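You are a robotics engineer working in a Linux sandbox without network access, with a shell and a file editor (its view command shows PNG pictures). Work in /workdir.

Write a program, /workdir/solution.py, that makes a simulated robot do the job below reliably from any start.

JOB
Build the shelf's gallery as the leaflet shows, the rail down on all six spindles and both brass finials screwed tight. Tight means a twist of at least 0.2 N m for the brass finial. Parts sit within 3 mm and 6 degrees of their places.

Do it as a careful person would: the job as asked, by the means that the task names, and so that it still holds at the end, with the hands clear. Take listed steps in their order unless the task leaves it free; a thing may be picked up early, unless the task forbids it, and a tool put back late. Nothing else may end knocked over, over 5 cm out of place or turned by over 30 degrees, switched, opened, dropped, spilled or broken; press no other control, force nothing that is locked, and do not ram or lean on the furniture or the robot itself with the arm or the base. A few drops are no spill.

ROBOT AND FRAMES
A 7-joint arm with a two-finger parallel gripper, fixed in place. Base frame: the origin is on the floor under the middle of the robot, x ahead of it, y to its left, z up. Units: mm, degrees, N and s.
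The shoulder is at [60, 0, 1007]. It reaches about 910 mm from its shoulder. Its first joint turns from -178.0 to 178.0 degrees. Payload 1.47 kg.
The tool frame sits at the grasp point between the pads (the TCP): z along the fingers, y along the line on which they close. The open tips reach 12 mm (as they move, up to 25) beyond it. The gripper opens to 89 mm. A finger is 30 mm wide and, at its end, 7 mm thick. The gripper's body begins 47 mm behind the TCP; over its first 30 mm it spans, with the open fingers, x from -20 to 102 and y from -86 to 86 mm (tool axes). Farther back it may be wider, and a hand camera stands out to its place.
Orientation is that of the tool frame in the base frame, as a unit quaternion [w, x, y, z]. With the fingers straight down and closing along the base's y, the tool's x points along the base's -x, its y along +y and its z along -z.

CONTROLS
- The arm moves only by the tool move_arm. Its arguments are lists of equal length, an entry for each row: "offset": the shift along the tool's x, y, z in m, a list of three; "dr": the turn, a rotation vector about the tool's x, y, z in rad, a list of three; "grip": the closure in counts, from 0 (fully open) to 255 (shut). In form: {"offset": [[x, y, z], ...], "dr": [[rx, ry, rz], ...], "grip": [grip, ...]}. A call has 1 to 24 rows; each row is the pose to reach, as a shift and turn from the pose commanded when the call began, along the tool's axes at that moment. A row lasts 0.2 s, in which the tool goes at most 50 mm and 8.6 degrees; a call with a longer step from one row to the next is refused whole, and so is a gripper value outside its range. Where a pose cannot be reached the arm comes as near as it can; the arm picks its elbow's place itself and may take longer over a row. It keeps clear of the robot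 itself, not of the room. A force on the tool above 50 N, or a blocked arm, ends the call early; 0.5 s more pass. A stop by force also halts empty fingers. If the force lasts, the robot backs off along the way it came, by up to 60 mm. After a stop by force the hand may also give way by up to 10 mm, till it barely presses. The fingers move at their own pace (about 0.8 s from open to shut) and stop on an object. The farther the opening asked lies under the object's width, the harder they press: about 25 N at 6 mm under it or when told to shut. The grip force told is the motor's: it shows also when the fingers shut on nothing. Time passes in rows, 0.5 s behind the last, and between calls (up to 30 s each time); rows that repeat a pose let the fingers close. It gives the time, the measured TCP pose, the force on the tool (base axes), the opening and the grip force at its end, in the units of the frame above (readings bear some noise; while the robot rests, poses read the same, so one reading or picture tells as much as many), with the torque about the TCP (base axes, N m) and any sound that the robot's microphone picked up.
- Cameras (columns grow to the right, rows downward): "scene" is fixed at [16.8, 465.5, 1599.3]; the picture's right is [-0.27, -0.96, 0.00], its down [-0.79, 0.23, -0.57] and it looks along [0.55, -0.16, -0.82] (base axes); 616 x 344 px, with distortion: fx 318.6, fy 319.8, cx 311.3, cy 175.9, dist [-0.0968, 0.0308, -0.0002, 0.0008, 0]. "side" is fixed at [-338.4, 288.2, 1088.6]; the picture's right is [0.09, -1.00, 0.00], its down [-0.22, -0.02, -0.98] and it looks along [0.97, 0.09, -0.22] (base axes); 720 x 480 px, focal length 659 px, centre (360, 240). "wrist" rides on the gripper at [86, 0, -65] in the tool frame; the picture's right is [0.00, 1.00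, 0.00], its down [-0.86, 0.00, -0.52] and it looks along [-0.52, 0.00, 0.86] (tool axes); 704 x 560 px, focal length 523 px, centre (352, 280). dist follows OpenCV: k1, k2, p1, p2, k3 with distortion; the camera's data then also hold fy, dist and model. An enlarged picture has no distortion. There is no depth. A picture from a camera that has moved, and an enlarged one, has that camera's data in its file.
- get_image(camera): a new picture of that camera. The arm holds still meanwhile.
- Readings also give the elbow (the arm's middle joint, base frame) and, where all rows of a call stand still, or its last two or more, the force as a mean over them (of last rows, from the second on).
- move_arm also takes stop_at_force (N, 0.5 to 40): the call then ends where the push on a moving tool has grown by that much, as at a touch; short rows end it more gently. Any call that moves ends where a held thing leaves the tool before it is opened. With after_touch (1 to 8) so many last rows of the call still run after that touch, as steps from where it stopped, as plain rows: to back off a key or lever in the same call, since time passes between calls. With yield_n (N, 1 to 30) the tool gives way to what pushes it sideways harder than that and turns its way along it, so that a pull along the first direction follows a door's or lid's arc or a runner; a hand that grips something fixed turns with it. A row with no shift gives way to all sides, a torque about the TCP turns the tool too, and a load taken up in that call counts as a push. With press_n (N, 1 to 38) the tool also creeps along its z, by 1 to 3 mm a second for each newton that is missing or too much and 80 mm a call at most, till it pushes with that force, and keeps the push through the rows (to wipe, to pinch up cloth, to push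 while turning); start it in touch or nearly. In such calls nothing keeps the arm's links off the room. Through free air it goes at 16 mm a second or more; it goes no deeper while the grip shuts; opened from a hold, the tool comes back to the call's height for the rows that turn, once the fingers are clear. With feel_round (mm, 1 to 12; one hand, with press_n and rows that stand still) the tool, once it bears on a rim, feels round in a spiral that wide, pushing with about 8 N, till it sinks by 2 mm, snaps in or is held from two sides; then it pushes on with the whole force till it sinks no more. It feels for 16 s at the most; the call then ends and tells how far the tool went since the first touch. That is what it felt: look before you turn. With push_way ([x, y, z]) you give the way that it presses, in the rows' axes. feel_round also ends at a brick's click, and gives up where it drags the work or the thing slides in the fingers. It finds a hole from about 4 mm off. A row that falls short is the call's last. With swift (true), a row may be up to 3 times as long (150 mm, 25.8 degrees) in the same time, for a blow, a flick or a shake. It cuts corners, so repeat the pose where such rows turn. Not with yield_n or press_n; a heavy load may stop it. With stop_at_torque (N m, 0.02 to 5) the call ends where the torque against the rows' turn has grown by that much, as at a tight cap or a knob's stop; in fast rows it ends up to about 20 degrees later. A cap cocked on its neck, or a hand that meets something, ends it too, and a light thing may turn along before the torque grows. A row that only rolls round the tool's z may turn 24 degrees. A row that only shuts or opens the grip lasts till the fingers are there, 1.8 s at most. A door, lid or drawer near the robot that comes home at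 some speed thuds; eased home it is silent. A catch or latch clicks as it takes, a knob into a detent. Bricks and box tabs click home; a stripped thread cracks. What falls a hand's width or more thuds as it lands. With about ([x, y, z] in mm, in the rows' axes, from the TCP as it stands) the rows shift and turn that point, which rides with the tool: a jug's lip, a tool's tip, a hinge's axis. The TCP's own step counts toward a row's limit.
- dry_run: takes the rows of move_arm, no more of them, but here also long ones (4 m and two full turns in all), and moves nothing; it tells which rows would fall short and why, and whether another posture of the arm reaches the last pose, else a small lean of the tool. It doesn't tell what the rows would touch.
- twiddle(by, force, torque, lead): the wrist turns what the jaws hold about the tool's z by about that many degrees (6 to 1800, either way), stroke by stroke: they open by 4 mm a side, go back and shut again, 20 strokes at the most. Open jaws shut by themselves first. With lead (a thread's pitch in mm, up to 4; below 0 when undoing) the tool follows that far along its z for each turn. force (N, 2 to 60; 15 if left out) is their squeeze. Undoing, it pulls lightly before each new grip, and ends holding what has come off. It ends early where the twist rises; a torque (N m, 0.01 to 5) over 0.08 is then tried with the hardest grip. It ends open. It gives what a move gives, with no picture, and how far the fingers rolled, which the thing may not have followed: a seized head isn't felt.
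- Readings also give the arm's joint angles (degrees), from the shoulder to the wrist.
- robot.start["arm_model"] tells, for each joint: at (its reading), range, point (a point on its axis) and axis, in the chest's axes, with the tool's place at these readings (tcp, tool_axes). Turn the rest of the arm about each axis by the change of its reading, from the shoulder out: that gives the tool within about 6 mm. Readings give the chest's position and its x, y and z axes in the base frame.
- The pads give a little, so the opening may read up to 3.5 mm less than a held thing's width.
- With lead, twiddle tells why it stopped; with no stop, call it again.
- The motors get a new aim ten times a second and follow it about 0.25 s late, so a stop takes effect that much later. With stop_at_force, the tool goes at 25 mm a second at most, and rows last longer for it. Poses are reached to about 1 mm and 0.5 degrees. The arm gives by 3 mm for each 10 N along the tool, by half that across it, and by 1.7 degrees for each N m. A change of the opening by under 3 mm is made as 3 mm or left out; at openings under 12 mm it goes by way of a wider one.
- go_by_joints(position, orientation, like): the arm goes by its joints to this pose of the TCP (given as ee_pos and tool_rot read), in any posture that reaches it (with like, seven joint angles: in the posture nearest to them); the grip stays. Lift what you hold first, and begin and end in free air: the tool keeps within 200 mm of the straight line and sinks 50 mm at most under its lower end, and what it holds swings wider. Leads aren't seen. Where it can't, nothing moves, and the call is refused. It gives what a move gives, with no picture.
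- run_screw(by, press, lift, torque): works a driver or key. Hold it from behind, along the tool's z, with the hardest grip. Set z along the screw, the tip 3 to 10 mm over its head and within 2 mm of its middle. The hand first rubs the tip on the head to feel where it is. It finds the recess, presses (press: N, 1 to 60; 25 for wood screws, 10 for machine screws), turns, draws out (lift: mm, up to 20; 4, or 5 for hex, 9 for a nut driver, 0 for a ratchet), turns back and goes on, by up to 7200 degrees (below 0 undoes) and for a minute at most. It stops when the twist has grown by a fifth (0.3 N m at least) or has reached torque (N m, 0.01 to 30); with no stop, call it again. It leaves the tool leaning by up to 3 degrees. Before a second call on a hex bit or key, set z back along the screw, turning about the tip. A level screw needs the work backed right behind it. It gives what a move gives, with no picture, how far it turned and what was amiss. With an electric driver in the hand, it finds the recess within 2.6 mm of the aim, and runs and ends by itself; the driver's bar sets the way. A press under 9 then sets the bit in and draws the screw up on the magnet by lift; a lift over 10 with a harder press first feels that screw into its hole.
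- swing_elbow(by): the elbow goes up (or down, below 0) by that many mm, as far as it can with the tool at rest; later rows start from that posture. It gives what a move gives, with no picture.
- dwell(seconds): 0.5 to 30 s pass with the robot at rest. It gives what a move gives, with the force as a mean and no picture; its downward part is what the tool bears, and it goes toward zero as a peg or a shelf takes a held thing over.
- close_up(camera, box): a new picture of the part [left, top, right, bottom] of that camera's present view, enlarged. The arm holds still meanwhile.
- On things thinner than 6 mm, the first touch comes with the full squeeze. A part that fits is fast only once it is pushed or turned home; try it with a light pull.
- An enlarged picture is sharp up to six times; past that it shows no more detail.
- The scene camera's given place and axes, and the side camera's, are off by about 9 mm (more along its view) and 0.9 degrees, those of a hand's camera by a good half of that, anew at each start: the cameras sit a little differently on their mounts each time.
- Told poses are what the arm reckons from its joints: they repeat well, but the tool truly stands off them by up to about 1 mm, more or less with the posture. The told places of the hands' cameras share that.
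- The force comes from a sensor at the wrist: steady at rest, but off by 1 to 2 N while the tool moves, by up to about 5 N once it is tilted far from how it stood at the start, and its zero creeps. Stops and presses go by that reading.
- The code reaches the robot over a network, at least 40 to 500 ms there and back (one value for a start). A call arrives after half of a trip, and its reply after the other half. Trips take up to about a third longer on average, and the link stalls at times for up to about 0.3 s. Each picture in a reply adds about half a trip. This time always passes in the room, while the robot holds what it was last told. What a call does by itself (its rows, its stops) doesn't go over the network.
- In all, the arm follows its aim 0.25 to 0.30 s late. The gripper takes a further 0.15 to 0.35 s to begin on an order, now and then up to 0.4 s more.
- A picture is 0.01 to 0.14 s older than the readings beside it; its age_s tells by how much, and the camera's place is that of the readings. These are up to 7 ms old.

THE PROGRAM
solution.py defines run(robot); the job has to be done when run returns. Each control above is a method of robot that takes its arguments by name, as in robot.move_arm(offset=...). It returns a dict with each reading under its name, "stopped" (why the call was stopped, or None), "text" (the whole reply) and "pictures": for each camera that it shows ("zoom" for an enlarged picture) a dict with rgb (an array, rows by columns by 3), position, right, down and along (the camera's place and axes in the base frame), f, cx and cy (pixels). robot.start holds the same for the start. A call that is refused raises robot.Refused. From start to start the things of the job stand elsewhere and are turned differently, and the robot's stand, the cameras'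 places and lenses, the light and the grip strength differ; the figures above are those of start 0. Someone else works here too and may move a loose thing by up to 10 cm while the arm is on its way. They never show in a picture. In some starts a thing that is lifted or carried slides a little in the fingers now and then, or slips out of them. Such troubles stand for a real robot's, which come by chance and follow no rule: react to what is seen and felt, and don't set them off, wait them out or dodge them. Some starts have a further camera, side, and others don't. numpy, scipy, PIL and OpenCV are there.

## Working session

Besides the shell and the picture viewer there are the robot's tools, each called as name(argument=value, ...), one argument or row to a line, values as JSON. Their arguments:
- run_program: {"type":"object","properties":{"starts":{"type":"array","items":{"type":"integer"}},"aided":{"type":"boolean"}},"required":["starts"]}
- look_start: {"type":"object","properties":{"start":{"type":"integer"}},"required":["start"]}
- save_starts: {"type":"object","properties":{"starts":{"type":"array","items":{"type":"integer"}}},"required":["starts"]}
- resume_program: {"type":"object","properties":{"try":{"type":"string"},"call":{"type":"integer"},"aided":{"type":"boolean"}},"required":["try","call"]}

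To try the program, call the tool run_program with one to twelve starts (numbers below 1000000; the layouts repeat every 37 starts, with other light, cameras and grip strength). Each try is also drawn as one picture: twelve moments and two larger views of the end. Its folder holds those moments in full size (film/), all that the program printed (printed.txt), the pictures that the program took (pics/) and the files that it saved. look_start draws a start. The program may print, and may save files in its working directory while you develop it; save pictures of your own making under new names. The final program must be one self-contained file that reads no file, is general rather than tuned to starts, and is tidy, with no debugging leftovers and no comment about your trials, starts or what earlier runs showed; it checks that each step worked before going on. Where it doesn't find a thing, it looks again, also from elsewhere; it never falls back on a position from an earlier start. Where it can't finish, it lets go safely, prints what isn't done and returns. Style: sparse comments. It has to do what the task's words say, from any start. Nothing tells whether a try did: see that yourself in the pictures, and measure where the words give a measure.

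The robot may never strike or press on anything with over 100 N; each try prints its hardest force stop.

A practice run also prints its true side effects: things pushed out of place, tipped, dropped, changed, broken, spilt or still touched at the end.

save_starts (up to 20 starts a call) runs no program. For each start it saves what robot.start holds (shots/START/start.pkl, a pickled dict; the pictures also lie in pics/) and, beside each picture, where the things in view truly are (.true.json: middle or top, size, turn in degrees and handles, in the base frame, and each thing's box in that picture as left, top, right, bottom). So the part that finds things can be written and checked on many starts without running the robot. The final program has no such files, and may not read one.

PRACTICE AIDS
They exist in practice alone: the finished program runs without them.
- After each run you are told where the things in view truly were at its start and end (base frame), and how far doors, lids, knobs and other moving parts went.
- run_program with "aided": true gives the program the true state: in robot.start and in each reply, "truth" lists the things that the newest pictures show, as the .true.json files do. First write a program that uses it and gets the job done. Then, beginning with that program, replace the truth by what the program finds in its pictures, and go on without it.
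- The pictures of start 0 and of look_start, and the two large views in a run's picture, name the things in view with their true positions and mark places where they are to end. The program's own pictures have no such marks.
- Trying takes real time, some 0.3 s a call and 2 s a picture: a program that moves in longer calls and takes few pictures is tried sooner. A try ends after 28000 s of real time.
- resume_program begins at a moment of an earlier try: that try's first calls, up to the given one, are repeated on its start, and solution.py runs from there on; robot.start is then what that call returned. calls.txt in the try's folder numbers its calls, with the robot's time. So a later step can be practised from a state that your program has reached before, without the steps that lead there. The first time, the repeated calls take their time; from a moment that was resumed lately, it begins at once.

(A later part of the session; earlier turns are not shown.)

```bash
cd /workdir; tail -qn1 runs/025_*/log.txt; for s in 1 7 12; do echo "== $s"; W=150 ./lg 025_start$s | grep -B7 "left the tool" | grep "grasp (\|^#\|inspect"; done; echo == 30; W=160 ./lg 025_start30 | sed -n '/> mount_rail/,$p' | head -24
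```

```text
END calls 566 pics 215 real 1049 cpu 272
END calls 531 pics 145 real 1696 cpu 124
END calls 373 pics 93 real 1358 cpu 76
END calls 466 pics 127 real 1475 cpu 104
END calls 392 pics 98 real 1363 cpu 75
END calls 512 pics 139 real 1703 cpu 148
END calls 786 pics 205 real 2205 cpu 184
END calls 515 pics 141 real 1737 cpu 163
== 1
< grasp (10.02 G(psi0 lean0 x0 z16 open29.9 w16))  
#46 2  p [674.  172.3 874.2] F [ 0.2  0.4 -0.5] w 29.6 
#51 1  p [707.9  82.3 858.4] F [-0.1  0.2  0. ] w 29.6 
#52 16 {'sf': 4.0} p [707.8  82.3 804.5] F [ 0.  -0.1  0.2] w 29.6 
#53 2  p [707.9  82.4 804.6] F [-0.1  0.   0.2] w 16.0 
#54 8  p [707.7  81.8 859.1] F [ 0.2  0.  -0.1] w 16.0 
#57 go_by_joints   p [ 715.1  202.6 1106. ] F [-2.7 -0.8  8.4] w 0.0 the held thing left the tool; the commanded pose is now the measured one
== 7
< inspect finial@[551.7 141.1 757.7]/0 share 0.78 d [ 0.02  0.02 -0.  ] r [-0.48  0.37 -0.  ] [358, 360] 8s
< grasp (7.06 G(psi0 lean0 x0 z16 open38.8 w25))  
#361 2  p [571.6 161.1 889.9] F [ 1.1 -0.8 -0.1] w 38.7 
#364 1  p [551.5 141.  828.7] F [ 1.1 -0.4 -0.3] w 38.7 
#365 16 {'sf': 4.0} p [551.7 141.9 773.5] F [ 0.9 -0.3 -0.2] w 38.7 
#366 2  p [551.8 141.8 773.8] F [ 0.7 -0.7 -0.1] w 24.9 
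#367 8  p [551.4 141.5 828.7] F [ 0.2 -0.5 -0.2] w 0.0 stopped in row 8: the held thing left the tool; the commanded pose is now the measur
#418 2  p [135.5 577.5 887.7] F [ 0.5 -0.2 -0.3] w 37.5 
#422 1  p [100.3 570.3 825.6] F [-1.8 -0.9  0.1] w 37.5 
#423 16 {'sf': 4.0} p [ 99.4 570.5 770.8] F [-1.3 -1.7 -0.1] w 37.2 
#424 2  p [ 99.4 570.5 770.9] F [-1.4 -1.6  0.1] w 24.9 
#425 8  p [ 99.7 570.  826. ] F [-1.5 -1.5 -0.5] w 24.9 
#427 go_by_joints   p [100.9 569.5 851.1] F [-1.4 -0.9  0.2] w 0.0 the held thing left the tool; the commanded pose is now the measured one
== 12
< grasp (2.49 G(psi0 lean0 x0 z16 open38.8 w25))  
#448 2  p [128.  517.2 879.9] F [-0.1  0.2  0.1] w 38.9 
#452 1  p [102.7 538.5 831.2] F [-0.3  0.4  0.5] w 38.9 
#453 17 {'sf': 4.0} p [102.3 538.4 774.3] F [-0.2  0.1  0.2] w 38.9 
#454 2  p [102.4 538.5 774.4] F [-0.1 -0.1  0.8] w 24.8 
#455 8  p [102.2 537.5 829.4] F [-0.1  0.1 -0.6] w 24.8 
#457 go_by_joints   p [103.3 537.3 856.3] F [-0.3  0.2  0.3] w 0.0 the held thing left the tool; the commanded pose is now the measured one
== 30
> mount_rail
< measure_hold False rail hold [ 0.05 -0.07 17.83] pitch 0.0 
< track_shelf True share 1.00 d [0.   0.05 0.  ] r [ 0.    0.   -0.09] [254] 
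#255 1  p [394.6 408.7 879. ] F [ 0.1  0.3 -0.1] w 22.0 
#256 8 {'sf': 4} p [394.7 408.9 865.6] F [ 0.1  0.1 -0.4] w 22.0 stopped in row 8: TOUCH
#257 5 {'sf': 15} p [394.5 408.5 882.2] F [ 0.2  0.4 -0.4] w 22.0 
< measure_hold False rail hold [ 0.06 -0.08 17.86] pitch -0.0 
< track_shelf True share 1.00 d [-0.   -0.01 -0.  ] r [ 0.  0. -0.] [259] 
#260 1  p [396.7 407.6 878.7] F [-0.1  0.3 -0.3] w 22.0 
#261 8 {'sf': 4} p [396.9 407.9 866.7] F [ 0.  -0.1  0.5] w 22.0 stopped in row 8: TOUCH
#262 5 {'sf': 15} p [396.4 407.3 881.6] F [ 0.   0.2 -0.6] w 22.0 
< measure_hold False rail hold [ 0.09 -0.06 17.59] pitch 0.2 
< track_shelf True share 1.00 d [-0.87 -0.02 -0.04] r [ 0.    0.   -0.02] [264] 
#265 1  p [391.9 411.3 878.2] F [-0.2  0.1 -0.6] w 22.0 
#266 8 {'sf': 4} p [392.5 410.9 866.5] F [ 0.  -0.3  0.3] w 22.0 stopped in row 8: TOUCH
#267 5 {'sf': 15} p [392.  410.9 882.1] F [ 0.   0.2 -0.5] w 22.0 
< measure_hold False rail hold [ 0.11 -0.07 17.5 ] pitch 0.3 
< track_shelf True share 1.00 d [-0.    0.02  0.  ] r [0.   0.   0.02] [269] 
#270 1  p [394.1 409.8 878.5] F [-0.3  0.3 -0.3] w 22.0 
#271 8 {'sf': 4} p [394.3 409.6 862.7] F [-0.2 -0.7  2. ] w 22.0 
#272 6 {'sf': 15} p [394.8 409.2 881.7] F [-0.2  0.5 -0.5] w 22.0 
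< measure_hold False rail hold [ 0.17 -0.12 17.76] pitch -0.5 
< track_shelf True share 1.00 d [0.   0.23 0.  ] r [ 0.    0.   -0.03] [274] 
#275 1  p [398.6 406.7 879.1] F [-0.4  0.2 -0.5] w 22.0 
```

```bash
cd /workdir && wc -l src/* && cat src/e_arm.py
```

```text
  160 src/a_base.py
  282 src/b_vision.py
   59 src/c_kinds.py
  100 src/d_space.py
  236 src/e_arm.py
  335 src/f_find.py
  285 src/g_scene.py
  196 src/h_plan.py
  401 src/i_job.py
 2054 total


class Trouble(Exception):
    """A step didn't work; the caller looks again and retries."""


def downward(p, camera_bearing, tilt=0):
    """A tool pose with the fingers down and the camera toward a bearing; tilt raises the camera's side."""
    x = heading(camera_bearing)
    return pose(np.column_stack([x, np.cross(x, UP), -UP]) @ turn([0, 1, 0], tilt), p)


class Arm:
    FULL = 88.8

    def __init__(self, robot, space):
        self.robot, self.space = robot, space
        self.model = Kinematics(robot.start)
        self.lens = Lens()
        self.load = None
        self.read(robot.start)
        self.aim = self.pose.copy()
        self.counts = self.counts_for(self.opening)

    def read(self, reply):
        w, x, y, z = reply['tool_rot']
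        self.pose = pose(Rotation.from_quat([x, y, z, w]).as_matrix(), reply['ee_pos'])
        self.q = np.array(reply['joint angles'], float)
        self.opening = float(reply['width'])
        self.force, self.torque = np.array(reply['wrist_force']), np.array(reply['ft_torque'])
        self.stopped = reply.get('stopped') or ''
        self.text = reply['text']

    def counts_for(self, opening):
        return int(np.clip(round((self.FULL - opening) / 0.3483), 0, 255))

    def look(self):
        return View(self.robot.get_image(camera='wrist')['pictures']['wrist'], self.lens, self.opening, self.load)

    def rows(self, poses, counts=None, **options):
        """Runs through the poses; returns whether the call ran to its end."""
        counts = counts or [self.counts] * len(poses)
        steps = [inv(self.aim) @ T for T in poses]
        self.read(self.robot.move_arm(offset=[(D[:3, 3] / 1000).tolist() for D in steps],
                                      dr=[rotvec(D[:3, :3]).tolist() for D in steps], grip=counts, **options))
        self.counts = counts[-1]
        miss, twist = gap(self.pose, poses[-1])
        short = max(gap(self.aim, poses[-1])) > 0.01 and (miss > 2.5 + 0.35 * norm(self.force) or twist > 2 + 2 * norm(self.torque))
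        if 'press_n' in options or 'yield_n' in options:
            self.settle()
        elif self.stopped or short:
            path = [self.aim] + list(poses)
            path = [blend(A, B, t) for A, B in zip(path, path[1:]) for t in np.linspace(0, 1, 21)]
            self.settle()
            nearest = min(path, key=lambda T: np.dot(gap(T, self.aim), (1, 1)))
            if np.dot(gap(nearest, self.aim), (1, 1)) < 2.5:
                self.aim = nearest
            self.stopped = self.stopped or 'fell short' * (miss > 6 or twist > 4)
        else:
            self.aim = poses[-1].copy()
        return not self.stopped

    def settle(self):
        """Takes the commanded pose from the readings, allowing for how far the arm gives."""
        z = self.pose[:3, 2]
        push = self.force if norm(self.force) > 3 else np.zeros(3)
        self.aim = shifted(self.pose, -0.15 * (push + (push @ z) * z))

    def line(self, T, step=25, **options):
        distance, twist = gap(self.aim, T)
        n = max(1, math.ceil(distance / step), math.ceil(twist / 7))
        return self.follow([blend(self.aim, T, (i + 1) / n) for i in range(n)], **options)

    def follow(self, poses, **options):
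        return all(self.rows(poses[i:i + 24], **options) for i in range(0, len(poses), 24))

    def touch(self, T, force=4.0, gently=10):
        """Goes toward T, slowly over the last millimetres; returns whether it met something on the way."""
        distance, twist = gap(self.aim, T)
        gently = min(gently, distance)
        left = np.concatenate([np.linspace(distance, gently, math.ceil((distance - gently) / 5) + 1)[1:],
                               np.linspace(gently, 0, max(math.ceil(gently / 1.5), math.ceil(twist / 7)) + 1)[1:]])
        if self.follow([blend(T, self.aim, d / max(distance, 1e-6)) for d in left], stop_at_force=force):
            return False
        if 'force' not in self.stopped:
            raise Trouble('the arm was stopped: ' + self.stopped)
        return True

    def go(self, T, step=25):
        if not self.line(T, step):
            raise Trouble('the arm was stopped: ' + self.stopped)

    def press(self, **options):
        """Pushes down lightly and gives way sideways, so that a chamfer can guide what is held."""
        self.rows([self.aim] * 10, press_n=6, push_way=(-self.aim[2, :3]).tolist(), **(options or {'yield_n': 1}))

    def twiddle(self, by, **options):
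        self.read(self.robot.twiddle(by=by, **options))
        self.settle()
        self.counts = self.counts_for(self.opening)

    def open_to(self, opening):
        if self.counts != self.counts_for(opening):
            self.rows([self.aim] * 2, [self.counts_for(opening)] * 2)

    def strain(self, q):
        """How awkward postures are."""
        q = np.atleast_2d(q)
        over = np.maximum(np.abs(q - [0, 20, 0, 95, 0, 55, 0]) - [95, 60, 40, 55, 70, 65, 125], 0)
        return 0.3 * np.abs(q[:, 2]) + 0.1 * np.abs(q[:, 4]) + over @ [4, 1, 1, 3, 1, 1.5, 1.5]

    def posture(self, T, near=None, fine=False):
        """The best posture for a pose and its cost, or None."""
        Q = self.model.postures(T, np.arange(-172, 173, 1.0 if fine else 4.0))
        Q = Q[(Q[:, 3] > 30) & (np.abs(Q[:, 2]) < 110) & (Q[:, 5] > -50)]
        if not len(Q):
            return None, math.inf
        cost = self.strain(Q)
        rank = cost if near is None else 0.3 * cost + np.abs(Q - near).sum(1)
        return Q[np.argmin(rank)], cost[np.argmin(rank)]

    def reachable(self, poses):
        """The cost of passing through the poses in one posture."""
        q, worst = self.posture(poses[0])
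        for T in poses[1:]:
            if q is None:
                break
            last, (q, cost) = q, self.posture(T, q)
            worst = math.inf if q is None or np.abs(q - last).max() > 50 else max(worst, cost)
        return worst

    def lowest(self, T, opening=None):
        """The height of the hand's lowest point: with the given opening, or as it is and with its load."""
        points = hand_corners(opening or self.opening)
        if opening is None and self.load is not None:
            points = np.vstack([points, self.load])
        return (points @ T[2, :3]).min() + T[2, 3]

    def raised(self, q, height):
        T = self.model.frames(q)[0, -1]
        rise = height - self.lowest(T)
        if rise < 5:
            return q
        for back in (0, 30, 70, 130):
            up, _ = self.posture(shifted(T, rise * UP - back * unit(flat(T[:3, 3] - self.model.shoulder))), q, True)
            if up is not None:
                return up
        return q

    def room(self, a, b, margin):
        """Whether the straight way in joint angles from a to b stays clear."""
        ends = self.model.frames(np.array([a, b]))[:, -1]
        distance, twist = gap(*ends)
        n = int(distance / 15 + twist / (3 if self.load is not None else 7) + np.abs(a - b).max() / 10) + 2
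        clear = [self.space.hand_clearance(T, self.opening, load=self.load) for T in ends]
        for t, F in zip(np.linspace(0, 1, n), self.model.frames(np.linspace(a, b, n))):
            need = min(margin, clear[0] - 2 + 0.2 * t * distance, clear[1] - 2 + 0.2 * (1 - t) * distance)
            if self.space.hand_clearance(F[-1], self.opening, load=self.load) < need or self.space.arm_clearance(F) < 0:
                return False
        return True

    def route(self, goal):
        ends = self.model.frames(np.array([self.q, goal]))[:, -1]
        distance, twist = gap(*ends)
        if distance < 70 and np.abs(goal - self.q).max() < 50 and self.room(self.q, goal, 12):
            return [goal]
        for height in (115, 150, 200, 290) if self.load is None else (80, 100, 120, 150, 200, 290):
            a, b = (self.raised(q, self.space.table + height) for q in (self.q, goal))
            if not (self.room(self.q, a, 12) and self.room(b, goal, 12)):
                continue
            if self.room(a, b, 12):
                return [a, b, goal]
            for lift in (15, 30):
                middle = (a + b) / 2 - [0, lift, 0, 0, 0, lift, 0]
                if self.room(a, middle, 12) and self.room(middle, b, 12):
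                    return [a, middle, b, goal]
        raise Trouble('no clear way for the arm')

    def jump(self, q, T=None, split=True):
        """Goes straight in joint angles to a posture; by rows along that way if the robot declines."""
        T = self.model.frames(q)[0, -1] if T is None else T
        x, y, z, w = Rotation.from_matrix(T[:3, :3]).as_quat()
        try:
            self.read(self.robot.go_by_joints(position=T[:3, 3].tolist(), orientation=[w, x, y, z], like=q.tolist()))
        except self.robot.Refused:
            if split:
                self.jump((self.q + q) / 2, None, False)
                return self.jump(q, T, False)
            way = self.model.frames(np.linspace(self.q, q, int(np.abs(q - self.q).max() / 20) + 2))[1:-1, -1]
            for P in list(way) + [T]:
                self.go(P)
            return
        self.aim = T.copy()
        if self.stopped or gap(self.pose, T)[0] > 4:
            self.settle()
            raise Trouble('the arm was stopped: ' + self.stopped)

    def travel(self, T):
        """Goes to a pose through free air, over the things on the table."""
        goal, _ = self.posture(T, fine=True)
        if goal is None:
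            raise Trouble('out of reach')
        for q in self.route(goal)[:-1]:
            if np.abs(q - self.q).max() > 1 and np.abs(q - goal).max() > 1e-6:
                self.jump(q)
        self.jump(goal, T)

    def aimed(self, P, distance, camera_bearing, tilt):
        """The tool pose from which the camera has P in the middle of its picture."""
        T = downward(np.zeros(3), camera_bearing, tilt)
        return shifted(T, P - apply(T @ CAMERA @ self.lens.mount, [0, -0.06 * distance, distance]))

    def viewpoint(self, points, distance, skip=(), apart=(), side=None):
        """A pose to see the points from: at an angle to the eyes in apart, or as near to a given side as may be."""
        P = points.mean(0)
        options = []
        for swing in range(-180, 180, 20):
            for tilt in (-20, -5, 10, 25, 40, 55, 65):
                for far in (distance, distance * 1.35):
                    T = self.aimed(P, far, bearing(self.aim[:3, 0]) + swing, tilt)
                    eye = apply(T, CAMERA[:3, 3])
                    cost = abs(angle(eye - P, UP) - 30) if side is None else 2 * angle(eye - P, side)
                    cost += 0.1 * abs(swing) + (far - distance) / 4 + sum(3 * max(0, 38 - angle(eye - P, e - P)) for e in apart)
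                    options.append((cost, T, eye))
        best, least = None, math.inf
        for cost, T, eye in sorted(options, key=lambda o: o[0]):
            if cost >= least:
                break
            cost += 0.5 * self.posture(T)[1]
            if cost < least and self.space.hand_clearance(T, self.opening, load=self.load) > 20:
                cost += 150 * self.space.hidden(eye, points, skip).mean()
                if cost < least:
                    best, least = T, cost
        if best is None:
            raise Trouble('no place to look from')
        return best
```

```bash
cd /workdir && cat src/i_job.py
```

```text
class Hand:
    """Takes, carries and sets down things; a kind of None stands for the rail."""

    def __init__(self, planner):
        self.planner, self.scene, self.arm, self.space = planner, planner.scene, planner.arm, planner.space
        self.kind = self.hold = None
        self.width = Arm.FULL

    def carrying(self, kind, hold):
        self.kind, self.hold = kind, hold
        self.arm.load = None if hold is None else apply(hold, kind.points if kind else box_edges(RAIL, 15))

    def hover(self, grasp):
        self.arm.open_to(grasp.opening)
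        self.arm.travel(shifted(grasp.tool, HOVER * way_up(grasp.tool)))
        return self.arm.look()

    def reach_down(self, tool):
        arm, up = self.arm, way_up(tool)
        arm.go(shifted(tool, ((arm.aim[:3, 3] - tool[:3, 3]) @ up) * up))
        if arm.touch(tool):
            if (arm.aim[:3, 3] - tool[:3, 3]) @ up > 2.5:
                raise Trouble('the fingers met something')
            arm.go(shifted(arm.aim, up))

    def close_on(self, tool, grasp, kind):
        """Comes down to a thing, shuts the fingers, checks that it is between them and lifts it."""
        arm = self.arm
        self.width = grasp.width
        self.planner.failed.append(tool)
        self.reach_down(tool)
        arm.open_to(0)
        if not min(grasp.width, 24) - 6 < arm.opening < grasp.width + 2:
            arm.open_to(max(grasp.opening, arm.opening + 7))
            raise Trouble('the fingers did not close on it')
        self.planner.failed.pop()
        self.carrying(kind, inv(arm.pose) @ tool @ grasp.hold)
        start = arm.aim
        arm.follow([shifted(start, d * UP) for d in (3, 6, 9, 13, 20, 30, 42, HOVER)])
        self.check_hold()

    def take(self, part, grasp):
        view = self.hover(grasp)
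        shift = np.zeros(3)
        if view.sees(apply(part.pose, part.kind.points)).mean() > 0.5:
            seen, share = fit_part([view], part, (2.5, 1.2, 0.6), (1, 1, 1, 2, 2), self.space)
            shift = seen.centre - part.centre
            if share < 0.4 or norm(shift) > 3.5:
                raise Trouble('the %s has moved' % part.kind.name)
        self.close_on(shifted(grasp.tool, shift), grasp, part.kind)
        self.scene.parts.remove(part)
        self.scene.furnish()

    def take_rail(self, grasp):
        scene = self.scene
        seen, share = fit(lambda x: nudged(scene.rail, x), (0.01, 1, 0.3, 0.3, 0.1, 0.3), [self.hover(grasp)],
                          lambda view, T: visible(view, T, rail_contour(view, T), self.space, ['rail']), (2.5, 1.2, 0.6))
        if share < 0.4 or gap(seen, scene.rail)[0] > 3.5:
            raise Trouble('the rail has moved')
        self.close_on(seen @ inv(grasp.hold), grasp, None)
        scene.rail = None
        scene.furnish()

    def holds(self):
        return self.hold is not None and self.arm.opening > min(self.width, 24) - 8

    def check_hold(self):
        if not self.holds():
            raise Trouble('it slipped out of the fingers')

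    def let_go(self, rise=HOVER):
        arm = self.arm
        arm.open_to(max(self.width, arm.opening - 7) + 7)
        self.carrying(None, None)
        arm.go(shifted(arm.aim, rise * way_up(arm.aim)), 15)

    def measure_hold(self, view):
        """Finds how the thing sits in the fingers; returns whether it has slid."""
        self.check_hold()
        hold, share = fit_held(view, self.kind, self.hold) if self.kind else fit_held_rail(view, self.hold)
        if share < 0.4:
            raise Trouble('it does not show in the fingers')
        slide, twist = gap(self.hold, hold)
        self.carrying(self.kind, hold)
        return slide > 4 or twist > 6

    def carry(self, targets, rise):
        """Brings what is held over the best of the targets, and returns that one."""
        _, target = self.planner.setting(self.hold, targets, self.width, (), rise, self.kind is not None)
        if target is None:
            raise Trouble('no way to set it down')
        hover = shifted(target @ inv(self.hold), rise * UP)
        if self.kind is None and self.space.load_clearance(apply(hover, self.arm.load)) < 14:
            hover = shifted(hover, max(0, self.scene.shelf[2, 3] + ROD.head + 15 - target[2, 3] - rise) * UP)
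        self.arm.travel(hover)
        self.check_hold()
        return target

    def line_up(self, place, rise):
        """Holds the thing over its place on the shelf, and returns the tool's pose that puts it there."""
        arm, scene = self.arm, self.scene
        for _ in range(4):
            targets = [(0, place)] if self.kind else self.planner.either_end([(0, place)], arm.aim @ self.hold)
            target = self.carry(targets, rise)
            view, before = arm.look(), scene.shelf
            astray = self.measure_hold(view)
            if not scene.track_shelf([view]):
                hover = arm.aim
                if not scene.track_shelf(scene.close_views(place[None, :3, 3], 260, list(self.space.solids))):
                    raise Trouble('the shelf is not where it was')
                arm.travel(hover)
            place, target = (scene.shelf @ inv(before) @ T for T in (place, target))
            if not astray:
                return target @ inv(self.hold)
        raise Trouble('it keeps sliding in the fingers')

    def height_over(self, tool):
        return self.arm.pose[2, 3] - tool[2, 3]

    def move_to_height(self, tool, height, force, gently=9):
        """Goes straight up or down to that height over a pose; returns whether it met something."""
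        met = self.arm.touch(shifted(self.arm.aim, (tool[2, 3] + height - self.arm.aim[2, 3]) * UP), force, gently)
        self.check_hold()
        return met

    def land(self, targets, measure=True):
        """Lowers what is held onto the best of the targets, till it touches."""
        arm = self.arm
        target = self.carry(targets, 30)
        if measure and self.measure_hold(arm.look()):
            target = self.carry(targets, 30)
        tool = target @ inv(self.hold)
        arm.go(shifted(tool, 28 * UP))
        self.move_to_height(tool, -8, 2.5, 13)
        return self.height_over(tool)

    def set_down(self, targets, measure=True):
        self.land(targets, measure)
        part = Part(self.kind, self.arm.pose @ self.hold)
        self.let_go()
        self.scene.parts.append(part)
        self.scene.furnish()
        return part

    def lay_rail(self, targets):
        """Sets the rail down; if it leans, the upper finger tips it over."""
        arm = self.arm
        self.land(targets)
        if angle(arm.aim[:3, 2], -UP) > 20:
            arm.open_to(self.width + 3.2)
            self.carrying(None, None)
            arm.touch(shifted(arm.aim, -14 * unit(flat(arm.aim[:3, 2]))), 6, 14)
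        self.let_go()

    def put_away(self):
        """Sets down whatever is held, just as it is held, and takes the hand clear."""
        arm = self.arm
        if self.holds():
            rise = self.space.table + 110 - arm.lowest(arm.aim)
            if rise < 1 or not arm.touch(shifted(arm.aim, rise * UP), 4, 3):
                T = arm.aim @ self.hold
                foot = (arm.load @ arm.aim[2, :3]).min() + arm.aim[2, 3] - T[2, 3]
                try:
                    spots = [(cost, pose(T[:3, :3], P - foot * UP)) for cost, P in self.planner.spots(T[:3, 3])]
                    self.land(spots if self.kind else self.planner.beds(T), False)
                except Trouble:
                    if self.holds():
                        arm.touch(shifted(arm.aim, (self.space.table - 5 - arm.lowest(arm.aim)) * UP), 2.5)
        if arm.counts == arm.counts_for(0):
            arm.open_to(max(self.width, arm.opening) + 7)
        self.carrying(None, None)
        if arm.lowest(arm.aim) < self.space.table + 130:
            arm.touch(shifted(arm.aim, HOVER * way_up(arm.aim)), 8, 2)


class Job:
    """The steps of the leaflet, each checked, and tried again after a fresh look if it fails."""
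    TIGHT, PATIENCE = 0.3, 20

    def __init__(self, robot):
        self.space = Space(740)
        self.arm = Arm(robot, self.space)
        self.scene = Scene(self.arm)
        self.planner = Planner(self.scene)
        self.hand = Hand(self.planner)
        self.rail_ready = False
        self.tight, self.tried = set(), []

    def choose(self, kinds):
        """The loose part to do next; those that gave trouble come last."""
        parts = [part for part in self.scene.parts if part.kind in kinds]
        if not parts:
            raise Trouble('a %s is missing' % kinds[0].name)
        part = min(parts, key=lambda p: (sum(norm(p.centre - P) < 20 for P in self.tried), p.kind is POST,
                                         norm(p.centre - self.arm.pose[:3, 3])))
        self.tried.append(part.centre)
        return part

    def nearest(self, slots, part):
        return min(slots, key=lambda k: norm(self.scene.slot(k)[:3, 3] - part.centre))

    def restage(self, part, step):
        """Sets a part down where it is easier to take: on its foot if that can be done, or else lying."""
        kind, spots = part.kind, self.planner.spots(part.centre, [part])
        cost, grasp, targets = math.inf, None, []
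        if not kind.pegged:
            targets = [(cost + abs(tilt) / 2, resting(kind, tilt, P)) for cost, P in spots for tilt in (0, 10, -10)]
            cost, grasp = self.planner.grasp(part, targets, SLIGHT_PITCHES)
        if cost > 125 + 40 * step:
            lying = [(cost, resting(kind, tilt, P)) for cost, P in spots[:2] for tilt in (76, -76, 104, -104)]
            _, other = self.planner.grasp(part, lying, PITCHES, skews=(0, 30, -30, 50, -50, 90))
            if other:
                grasp, targets = other, lying
        if grasp is None:
            raise Trouble('no way to take the %s' % kind.name)
        self.hand.take(part, grasp)
        return self.hand.set_down(targets, grasp.width == 2 * kind.radius)

    def fetch(self, part, place, rise, pitches, pads=PADS):
        """Takes a part in a grasp that can bring it to its place."""
        for step in range(5):
            part = self.scene.inspect(part)
            _, grasp = self.planner.grasp(part, [(0, place)], pitches, rise, pads=pads)
            if grasp:
                return self.hand.take(part, grasp)
            part = self.restage(part, step)
        raise Trouble('the %s cannot be taken the right way' % part.kind.name)

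    def seat_next(self):
        """Puts a spindle in its hole or a post on its rod."""
        arm, scene, hand = self.arm, self.scene, self.hand
        free = [k for k in range(len(ROW)) if k not in scene.seated]
        part = self.choose([ROW[k] for k in free])
        k = self.nearest([k for k in free if ROW[k] is part.kind], part)
        entry = ROD.head if part.kind is POST else PEGS[-1][0] - part.kind.head
        self.fetch(part, scene.place_of(k), entry + 25, SLIGHT_PITCHES)
        for attempt in range(4):
            tool = hand.line_up(scene.place_of(k), entry + 22)
            arm.go(shifted(tool, (entry + 20) * UP))
            if hand.move_to_height(tool, entry - 5, 3):
                arm.press(**({'feel_round': 4} if attempt else {}))
            if hand.height_over(tool) < entry - 4:
                hand.move_to_height(tool, -6, 5)
            if hand.height_over(tool) < 2:
                break
            hand.move_to_height(tool, entry + 22, 15, 2)
        else:
            raise Trouble('the %s does not go in' % part.kind.name)
        hand.let_go(75)
        scene.seated.add(k)
        scene.furnish()
        points = apply(scene.place_of(k), part.kind.points[::15])
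        if not scene.is_seated([arm.look()], k) and not scene.is_seated(scene.close_views(points, 220, [('seated', k)]), k):
            raise Trouble('the %s does not stand in its place' % part.kind.name)

    def handle_rail(self):
        """Gets the rail to lie ready and, once the row stands, puts it on."""
        scene, planner = self.scene, self.planner
        if len(scene.seated) == len(ROW):
            scene.check_gallery()
            if len(scene.seated) < len(ROW) or scene.railed:
                return scene.survey()
        scene.inspect_rail()
        _, grasp = planner.rail_grasp(planner.either_end([(0, scene.rail_place())], scene.rail), 8)
        self.rail_ready = grasp is not None
        if grasp is None:
            beds = planner.beds(scene.rail)
            _, grasp = planner.rail_grasp(beds, 4)
            if grasp is None:
                self.rail_ready = True
                raise Trouble('no way to take the rail')
            self.hand.take_rail(grasp)
            self.hand.lay_rail(beds)
            scene.survey()
        elif len(scene.seated) == len(ROW):
            self.hand.take_rail(grasp)
            self.mount_rail()

    def mount_rail(self):
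        arm, scene, hand = self.arm, self.scene, self.hand
        entry = ROD.head - RAIL_LEVEL
        for along in (0, 2.2, -2.2, 0, 4.5, -4.5, 7, -7):
            tool = shifted(hand.line_up(scene.rail_place(), entry + 15), along * scene.shelf[:3, 0])
            arm.go(shifted(tool, (entry + 12) * UP))
            torque = arm.torque
            # An end that misses its rod shows as a torque.
            if not hand.move_to_height(tool, entry - 5, 4) and norm(arm.torque - torque) < 0.15:
                hand.move_to_height(tool, -3, 8, 14)
            if hand.height_over(tool) < 2:
                break
            hand.move_to_height(tool, entry + 15, 15, 2)
        else:
            raise Trouble('the rail does not go down')
        hand.let_go()
        scene.railed = True
        scene.furnish()
        scene.check_gallery()
        if not scene.railed:
            raise Trouble('the rail is not down')

    def cap_next(self):
        """Sets a finial on a rod so that its thread catches, and screws it down."""
        arm, scene, hand = self.arm, self.scene, self.hand
        part = self.choose([FINIAL])
        k = self.nearest({0, 7} - scene.capped, part)
        entry = ROD.head - RAIL_LEVEL - np.ptp(RAIL[:, 2])
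        self.fetch(part, scene.finial_place(k), HOVER, [0], PADS[:2])
        for attempt in range(5):
            tool = hand.line_up(scene.finial_place(k), entry + 22)
            arm.go(shifted(tool, (entry + 20) * UP))
            hand.move_to_height(tool, 2, 3, 12)
            arm.press(**({'feel_round': 3} if attempt % 2 else {}))
            if hand.move_to_height(tool, entry + 22, 2.5, 30) and hand.height_over(tool) < entry:
                break
        else:
            raise Trouble('the finial does not catch its thread')
        hand.carrying(None, None)
        scene.capped.add(k)
        scene.furnish()
        self.screw(k)

    def resume_screwing(self, k):
        scene, hand, width = self.scene, self.hand, 2 * FINIAL.radius
        views = scene.check_gallery()
        if k in scene.capped:
            hold, place = holding(FINIAL, 0), shifted(scene.finial_place(k), scene.finial_height(views, k) * UP)
            _, target = self.planner.setting(hold, [(0, place)], width + 7, [('finial', k)])
            if target is None:
                raise Trouble('no way to reach the finial')
            hand.hover(Grasp(target @ inv(hold), width + 14, hold, width))
            hand.width = width
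            hand.reach_down(target @ inv(hold))
            self.screw(k)

    def screw(self, k):
        arm, scene = self.arm, self.scene
        for _ in range(4):
            arm.twiddle(1080, force=15, torque=self.TIGHT, lead=1)
            if arm.stopped:
                break
        slipped = re.search(r'at about ([\d.]+) N m', arm.stopped)
        twist = float(slipped[1]) if slipped else self.TIGHT * ('torque asked' in arm.stopped)
        self.hand.let_go()
        views = scene.close_views(apply(scene.finial_place(k), FINIAL.points[::15]), 200, [('finial', k), ('rod', k)])
        scene.track_shelf(views)
        height = scene.finial_height(views, k)
        if twist < 0.23 or height is None or height > 1.5:
            raise Trouble('the finial is not tight')
        self.tight.add(k)

    def undone(self):
        scene = self.scene
        return ([ROW[k].name + ' %d is not in its place' % (k + 1) for k in range(len(ROW)) if k not in scene.seated]
                + ['the rail is not down'] * (not scene.railed)
                + ['finial %d is not tight' % (i + 1) for i, k in enumerate((0, 7)) if k not in self.tight & scene.capped])

    def step(self):
        scene = self.scene
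        if not scene.railed and (not self.rail_ready or len(scene.seated) == len(ROW)):
            self.handle_rail()
        elif not scene.railed:
            self.seat_next()
        elif scene.capped - self.tight:
            self.resume_screwing(min(scene.capped - self.tight))
        else:
            self.cap_next()

    def run(self):
        scene, troubles, stale = self.scene, 0, False
        for _ in range(80):
            try:
                if stale:
                    self.hand.put_away()
                if scene.top is None:
                    scene.begin()
                elif stale:
                    scene.survey()
                if (stale or not scene.seated) and scene.lacks():
                    scene.survey(wide=True)
                stale = False
                self.tight &= scene.capped
                if not self.undone():
                    break
                self.step()
            except (Trouble, self.arm.robot.Refused) as trouble:
                print('looking again:', trouble)
                troubles, stale = troubles + 1, True
                if troubles > self.PATIENCE:
                    break
        try:
            self.hand.put_away()
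            self.arm.jump(self.arm.raised(self.arm.q, self.space.table + 250))
        except (Trouble, self.arm.robot.Refused) as trouble:
            print('could not draw back:', trouble)
        print('not done: ' + '; '.join(self.undone()) if self.undone() else 'the gallery is built')


def run(robot):
    Job(robot).run()
```

```bash
cd /workdir && cat exp/dev.py lg; cat src/c_kinds.py src/d_space.py
```

```text
import pickle as _pk, functools as _ft, os as _os, time as _tm, traceback as _tb
np.set_printoptions(suppress=True,precision=2,linewidth=190)
_LOG=open('log.txt','w'); _print=print
def dbg(*a): _print(*a,file=_LOG,flush=True)
_PICS=[]; _N=[0]; _D=[0]; _TRUTH=[None]; _JOB=[None]
def _fmt(x):
    if isinstance(x,Part): return '%s@%s/%.0f'%(x.kind.name,np.round(x.centre,1),angle(x.axis,UP))
    if isinstance(x,Kind): return x.name
    if isinstance(x,Grasp): return 'G(psi%.0f lean%.0f x%.0f z%.0f open%s w%.0f)'%(math.degrees(math.atan2(x.hold[0,2],-x.hold[2,2])),angle(x.tool[:3,2],-UP),x.hold[0,3],x.hold[2,3],x.opening,x.width)
    if isinstance(x,np.ndarray): return 'T%s z%s'%(np.round(x[:3,3],1),np.round(x[:3,2],2)) if x.shape==(4,4) else (str(np.round(x,1)) if x.size<8 else 'arr')
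    if isinstance(x,(float,np.floating)): return '%.2f'%x
    if isinstance(x,View): return 'v%d'%x.n
    if isinstance(x,(tuple,list)): return '('+' '.join(map(_fmt,x))+')' if len(x)<7 else 'list%d'%len(x)
    if isinstance(x,(int,str,bool,np.bool_,type(None))): return str(x)
    return '.'
def _trace(cls,name,after=None,quiet=False):
    f=getattr(cls,name) if cls else globals()[name]
    def g(*a,**k):
        if not quiet: dbg('  '*_D[0]+'>',name,*[_fmt(x) for x in a[bool(cls):]])
        _D[0]+=1; t0=_tm.time()
        try: r=f(*a,**k)
        except Trouble as e: dbg('  '*_D[0]+'!',name,e); raise
        finally: _D[0]-=1
        if r is not None or after: dbg('  '*_D[0]+'<',name,_fmt(r),after(*a) if after else '','%.0fs'%(_tm.time()-t0) if _tm.time()-t0>3 else '')
        return r
    setattr(cls,name,g) if cls else globals().__setitem__(name,g)
class _Robot:
    def __init__(s,r): s.r=r; s.start=r.start; s.Refused=r.Refused
    def __getattr__(s,n):
        def f(**k):
            try: r=getattr(s.r,n)(**k)
            except s.r.Refused as e: dbg('  '*_D[0]+'REFUSED',n,e,np.array(k.get('like',0)),np.array(k.get('position',0)),_JOB[0].arm.q); raise
            _N[0]+=1
            if r.get('truth'): _TRUTH[0]=r['truth']
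            if n not in('get_image','go_by_joints','close_up','dry_run') or r.get('stopped'):
                dbg('  '*_D[0]+'#%d'%_N[0],n,len(k.get('grip',[])) or '',{a:b for a,b in k.items() if a not in('offset','dr','grip','position','orientation','like')} or '','p',np.array(r['ee_pos']),'F',np.array(r['wrist_force']),'w',r['width'],(r.get('stopped') or '').replace('the force on the tool changed by as much as was asked; the commanded pose now lies on the row\'s line, as far along as the tool got','TOUCH'),
                    *([l for l in r['text'].split('\n') if not l.startswith(('time','ee_pos','tool_rot','wrist_force','width','grasp_f','joint','elbow','chest'))] if n=='twiddle' or 'sound' in r['text'] or 'feel_round' in k or 'stop_at_torque' in k else []))
            return r
        return f
_oldlook=Arm.look
def _look(self,*a,**k):
    v=_oldlook(self,*a,**k); v.n=_N[0]; j=_JOB[0]
    _PICS.append(dict(n=v.n,told=v.told,f=v.f,centre=v.centre,opening=v.opening,mount=self.lens.mount,pine=self.lens.pine,q=self.q,hold=j and j.hand.hold,kind=j and j.hand.kind and j.hand.kind.name,width=j and j.hand.width,ready=j and j.rail_ready,tight=j and set(j.tight),shelf=j and j.scene.shelf,seated=j and set(j.scene.seated),truth=_TRUTH[0],
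        parts=j and [(p.kind.name,p.pose) for p in j.scene.parts],rail=j and j.scene.rail,railed=j and j.scene.railed,capped=j and set(j.scene.capped),boards=j and [(c is RAIL_BOARD,T) for c,T in j.scene.boards],leaflet=j and j.scene.leaflet,top=j and j.scene.top,table=self.space.table))
    return v
Arm.look=_look
_oldfit=fit
def fit(place,spreads,views,contour,reaches):
    T,share=_oldfit(place,spreads,views,contour,reaches); _LAST[:]=[share,inv(place(np.zeros(len(spreads))))@T,[v.n for v in views][:3]]
    return T,share
_LAST=[]
def _last(*a): return 'share %.2f d %s r %s %s'%(_LAST[0],_LAST[1][:3,3],np.degrees(rotvec(_LAST[1][:3,:3])),_LAST[2])
def _stock(sc,*a): return 'table %.1f rail %s boards %d leaflet %s parts %s'%(sc.space.table,_fmt(sc.rail),len(sc.boards),sc.leaflet is not None,' '.join(_fmt(p) for p in sc.parts))
def _mh(h,v):
    if not h.kind: return 'rail hold %s pitch %.1f'%(h.hold[:3,3],90-angle(h.hold[:3,0],UP))
    return 'still %.2f moved %.2f d %s r %.1f free %s %.1f v%d'%(*fit_held.q[:2],fit_held.q[2][:3,3],np.degrees(rotvec(fit_held.q[2][:3,:3]))[1],fit_held.q[3][:3,3],np.degrees(rotvec(fit_held.q[3][:3,:3]))[1],v.n)
for _n in 'restage seat_next handle_rail mount_rail cap_next resume_screwing screw'.split(): _trace(Job,_n)
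for _n in 'set_down lay_rail put_away'.split(): _trace(Hand,_n)
for _n in 'land line_up'.split(): _trace(Hand,_n,None,True)
_trace(Hand,'measure_hold',_mh,True)
_oldclose=Hand.close_on
def _close(self,*a,**k): dbg('  '*_D[0]+'hover fit',_last()); return _oldclose(self,*a,**k)
Hand.close_on=_close
_trace(Scene,'take_stock',_stock,True); _trace(Scene,'track_shelf',_last,True); _trace(Scene,'inspect',_last,True); _trace(Scene,'inspect_rail',lambda s:_fmt(s.rail),True); _trace(Scene,'survey')
_trace(Scene,'audit',lambda s,v:'seated %s railed %s capped %s'%(sorted(s.seated),s.railed,s.capped),True)
_oldst=Scene.standing
def _st(self,views,kind,*a):
    r=_oldst(self,views,kind,*a)
    if len(views)<3 or kind is FINIAL and r is not None or r is None and _LAST[0]>0.35: dbg('  '*_D[0]+'standing',kind.name,_fmt(r),_last())
    return r
Scene.standing=_st
_trace(None,'fit_rail',None,True)
_trace(None,'calibrate',None,True); _trace(Planner,'grasp',None,True); _trace(Planner,'rail_grasp',None,True)
def print(*a): dbg('PRINT',*a); _print(*a)
Job.PATIENCE=6
def main(job): job.run()
def run(robot):
    t0=_tm.time(); c0=_tm.process_time()
    try: _JOB[0]=Job(_Robot(robot)); main(_JOB[0])
    except Exception: dbg(_tb.format_exc()[-700:]); print(_tb.format_exc().split('\n')[-2][-150:])
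    finally: _pk.dump(_PICS,open('pics.pkl','wb')); dbg('END calls',_N[0],'pics',len(_PICS),'real %.0f cpu %.0f'%(_tm.time()-t0,_tm.process_time()-c0))
#!/bin/bash
# lg run [from-pattern] : compact log
cut -c1-${W:-200} /workdir/runs/$1/log.txt | grep -v "^  File\|^    *[~^]\|> \(carry\|close_on\|line_up\|let_go\|take\|inspect \)\|< \(carry\|line_up\)" | sed 's/^ *//; s/move_arm //; s/stop_at_force/sf/'


class Kind:
    """A turned part: its colour, its painted profile as (z, radius), and the tilts in which it lies at rest."""

    def __init__(self, name, tint, profile, tilts, pegs=()):
        self.name, self.tint, self.profile, self.tilts = name, tint, profile, tilts
        self.pieces, self.rough = lathe(profile), lathe(profile, 16)
        self.foot, self.head = profile[0][0], profile[-1][0]
        self.radius = max(r for _, r in profile)
        self.pegged = bool(pegs)
        self.reversible = profile[0][1] == profile[-1][1]
        whole = [(-z, r) for z, r in pegs[::-1]] + list(profile) + list(pegs)
        self.whole = np.array(whole).T
        heights = np.union1d(self.whole[0], np.arange(whole[0][0], whole[-1][0], 4.0))
        self.points = np.vstack([ring(np.interp(z, *self.whole), z, 14) for z in heights])
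        slopes = np.degrees(np.arctan2(*np.diff(profile, axis=0).T[::-1]))
        bends = np.abs(np.diff(np.concatenate([[90], slopes, [-90]])))
        self.rings = np.vstack([ring(r, z, int(4 * r)) for (z, r), bend in zip(profile, bends) if bend > 38])

    def resting_height(self, tilt):
        return -min(z * math.cos(math.radians(tilt)) - r * math.sin(math.radians(tilt)) for z, r in self.profile)

    def contour(self, view, T):
        return [(*outline(view, T, self.pieces, max(1.0, 2.5 / view.scale(T[:3, 3]))), self.tint)]

    def creases(self, view, T):
        """The sharp rings, which show in any light."""
        rays = unit(apply(inv(T), view.eye) - self.rings)
        probes = self.rings[:, None] + rays[:, None] * np.geomspace(0.6, 40, 16)[:, None]
        buried = np.linalg.norm(probes[..., :2], axis=2) < np.interp(probes[..., 2], *self.whole, 0, 0) - 0.05
        points = self.rings[~buried.any(1) & view.inside(view.project(apply(T, self.rings)), 4)]
        along = view.project(apply(T, points + 0.01 * np.cross(UP, points))) - view.project(apply(T, points))
        return [(points, unit(along)[:, ::-1] * [1, -1], None)]


SPINDLE = mirrored([(5.1, 7.95), (14.6, 4.65), (18.05, 6.55), (21.7, 4.3), (23.5, 7.5), (28.5, 7.5)])
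PEGS = [(28.6, 3), (34, 3), (36.5, 1.5)]
WHITE = Kind('white spindle', 'white', SPINDLE, (90,), PEGS)
GREEN = Kind('green spindle', 'green', SPINDLE, (90,), PEGS)
POST = Kind('post', 'green', mirrored([(5.4, 11.5), (9.55, 8.6), (13.5, 10.55), (17.5, 8.55), (20.55, 12), (28.5, 12)]), (90,))
FINIAL = Kind('finial', 'brass', [(-18.65, 9), (-16.7, 9), (-13.7, 5.9), (-8.4, 7.8), (-4.85, 12.4), (4.7, 12.3), (12.35, 1.9)], (76, 92, 143))

# The shelf's frame lies on its top, in the middle of the row, with y toward its free side.
ROW = [POST, WHITE, GREEN, WHITE, WHITE, GREEN, WHITE, POST]
SLOTS = box((np.arange(8) - 3.5) * 52, [0], [0])
SHELF_HEIGHT, BOARD_HEIGHT, HOLE_RADIUS, RAIL_LEVEL = 22, 9, 3.3, 57
SHELF = box((-210, 210), (-25, 95), (-SHELF_HEIGHT, 0))
ROD = Kind('rod', 'brass', [(0, 3), (78.9, 3), (80, 1.9)], ())
RAIL = box((-200, 200), (-11, 11), (-6.5, 6.5))
SPINDLE_BOARD = box((-75, 75), (-100, 100), (-BOARD_HEIGHT, 0))
HOLDERS = np.array([[-35, -55, 10], [35, -55, 10], [-35, 5, 10]])
HOLDER = box((-15, 15), (-15, 15), (-10, 0))
RAIL_BOARD = box((-150, 150), (-35, 35), (-BOARD_HEIGHT, 0))
BARS = [box((x - 3, x + 3), (-25, 25), (0, 8)) for x in (-105, 105)]
# The leaflet's frame lies on the table, in the middle of its front edge; the sheet leans back.
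LEAFLET = box((-210, 210), (0, 193), (0, 3))
SHEET = box((-213, 213), (-6, 3), (0, 300))
SHEET_LEAN = pose(turn([1, 0, 0], -28), [0, 0, 0])


def hand_boxes(opening):
    """The hand as boxes in tool axes, one side of its mirror plane: lows and highs."""
    y, z = opening / 2, tip_reach(opening)
    boxes = np.array([
        (-15.2, y, z - 42, 15.2, y + 7, z), (-8.5, y, z - 42, 8.5, y + 14, z - 7),
        (-16, y, z - 72, 16, y + 21, z - 38), (-13, y, z - 90, 13, y + 37, z - 51), (-10, y, z - 100, 10, y + 54, z - 62),
        (-29, -55, -80, 29, 55, -45), (-36, -56, -115, 36, 56, -80), (-44, -54, -190, 44, 54, -115),
        (-64, -22, -133, -30, 22, -82), (70, -25, -111, 119, 25, -59), (30, -13, -145, 92, 13, -88)])
    return boxes[:, :3], boxes[:, 3:]


@lru_cache(64)
def hand_corners(opening):
    low, high = hand_boxes(opening)
    corners = np.concatenate([np.where(k, high, low) for k in box((0, 1), (0, 1), (0, 1))])
    return np.vstack([corners, corners * [1, -1, 1]])


def box_distance(points, low, high):
    d = np.maximum(low - points, points - high)
    return np.linalg.norm(np.maximum(d, 0), axis=-1) + np.minimum(d.max(-1), 0)


def box_edges(corners, step):
    low, high = corners.min(0), corners.max(0)
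    spans = [np.linspace(a, b, int((b - a) / step) + 2) for a, b in zip(low, high)]
    return np.vstack([box(*[spans[k] if k == axis else (low[k], high[k]) for k in range(3)]) for axis in range(3)])


class Solid:
    """An obstacle: a box, given by its corners, or else points on its outside."""

    def __init__(self, T, points):
        self.bounds = (points.min(0), points.max(0)) if len(points) == 8 else None
        self.points = apply(T, box_edges(points, 5) if self.bounds else points)
        self.back = inv(T)
        self.middle = (self.points.min(0) + self.points.max(0)) / 2
        self.radius = np.linalg.norm(self.points - self.middle, axis=1).max()

    def distance(self, points):
        if self.bounds:
            return box_distance(apply(self.back, points), *self.bounds)
        return cdist(points, self.points).min(1)


class Space:
    """The table's height and the things on it, for keeping the arm clear."""

    def __init__(self, table):
        self.table = table
        self.solids = {}

    def near(self, P, reach, skip=()):
        return [s for name, s in self.solids.items() if name not in skip and norm(s.middle - P) < s.radius + reach]

    def hand_clearance(self, T, opening, skip=(), load=None):
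        low, high = hand_boxes(opening)
        corners = apply(T, hand_corners(opening))
        least = corners[:, 2].min() - self.table
        solids = self.near(apply(T, [0, 0, -60]), 190, skip)
        if solids and least > -1:
            points = apply(inv(T), np.vstack([s.points for s in solids]))
            points[:, 1] = np.abs(points[:, 1])
            points = points[np.all((points > low.min(0) - 30) & (points < high.max(0) + 30), 1)]
            least = min([least, box_distance(points[:, None], low, high).min(initial=30)]
                        + [s.distance(corners).min() for s in solids if s.bounds])
        if load is not None:
            least = min(least, self.load_clearance(apply(T, load), skip))
        return least

    def load_clearance(self, points, skip=()):
        middle = points.mean(0)
        solids = self.near(middle, np.linalg.norm(points - middle, axis=1).max() + 30, skip)
        return min([points[:, 2].min() - self.table] + [s.distance(points).min() for s in solids])

    def arm_clearance(self, frames):
        elbow, wrist, flange = frames[3, :3, 3], frames[5, :3, 3], apply(frames[6], [0, 0, -200])
        bend = wrist - 180 * frames[4, :3, 2]
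        points = np.vstack([np.linspace(elbow, bend, 3), np.linspace(bend, wrist, 4), np.linspace(wrist, flange, 3)])
        boxes = [s for s in self.near(wrist, 400) if s.bounds]
        return min([points[:, 2].min() - self.table - 45] + [s.distance(points).min() for s in boxes]) - 62

    def hidden(self, eye, points, skip=()):
        """Which of the points lie behind another thing, seen from eye."""
        out = np.zeros(len(points), bool)
        rays = unit(points - eye)
        far = np.linalg.norm(points - eye, axis=1)
        for s in self.near(points.mean(0), 200, skip):
            if not s.bounds:
                along = rays @ (s.points - eye).T
                off = np.sum((s.points - eye) ** 2, 1) - along ** 2
                out |= np.any((off < 9) & (along < far[:, None] - 3), 1)
            else:
                o, d = apply(s.back, eye), rays @ s.back[:3, :3].T + 1e-9
                a, b = (s.bounds[0] - o) / d, (s.bounds[1] - o) / d
                enter, leave = np.minimum(a, b).max(1), np.maximum(a, b).min(1)
                out |= (leave - enter > 2) & (enter < far - 4)
        return out
```

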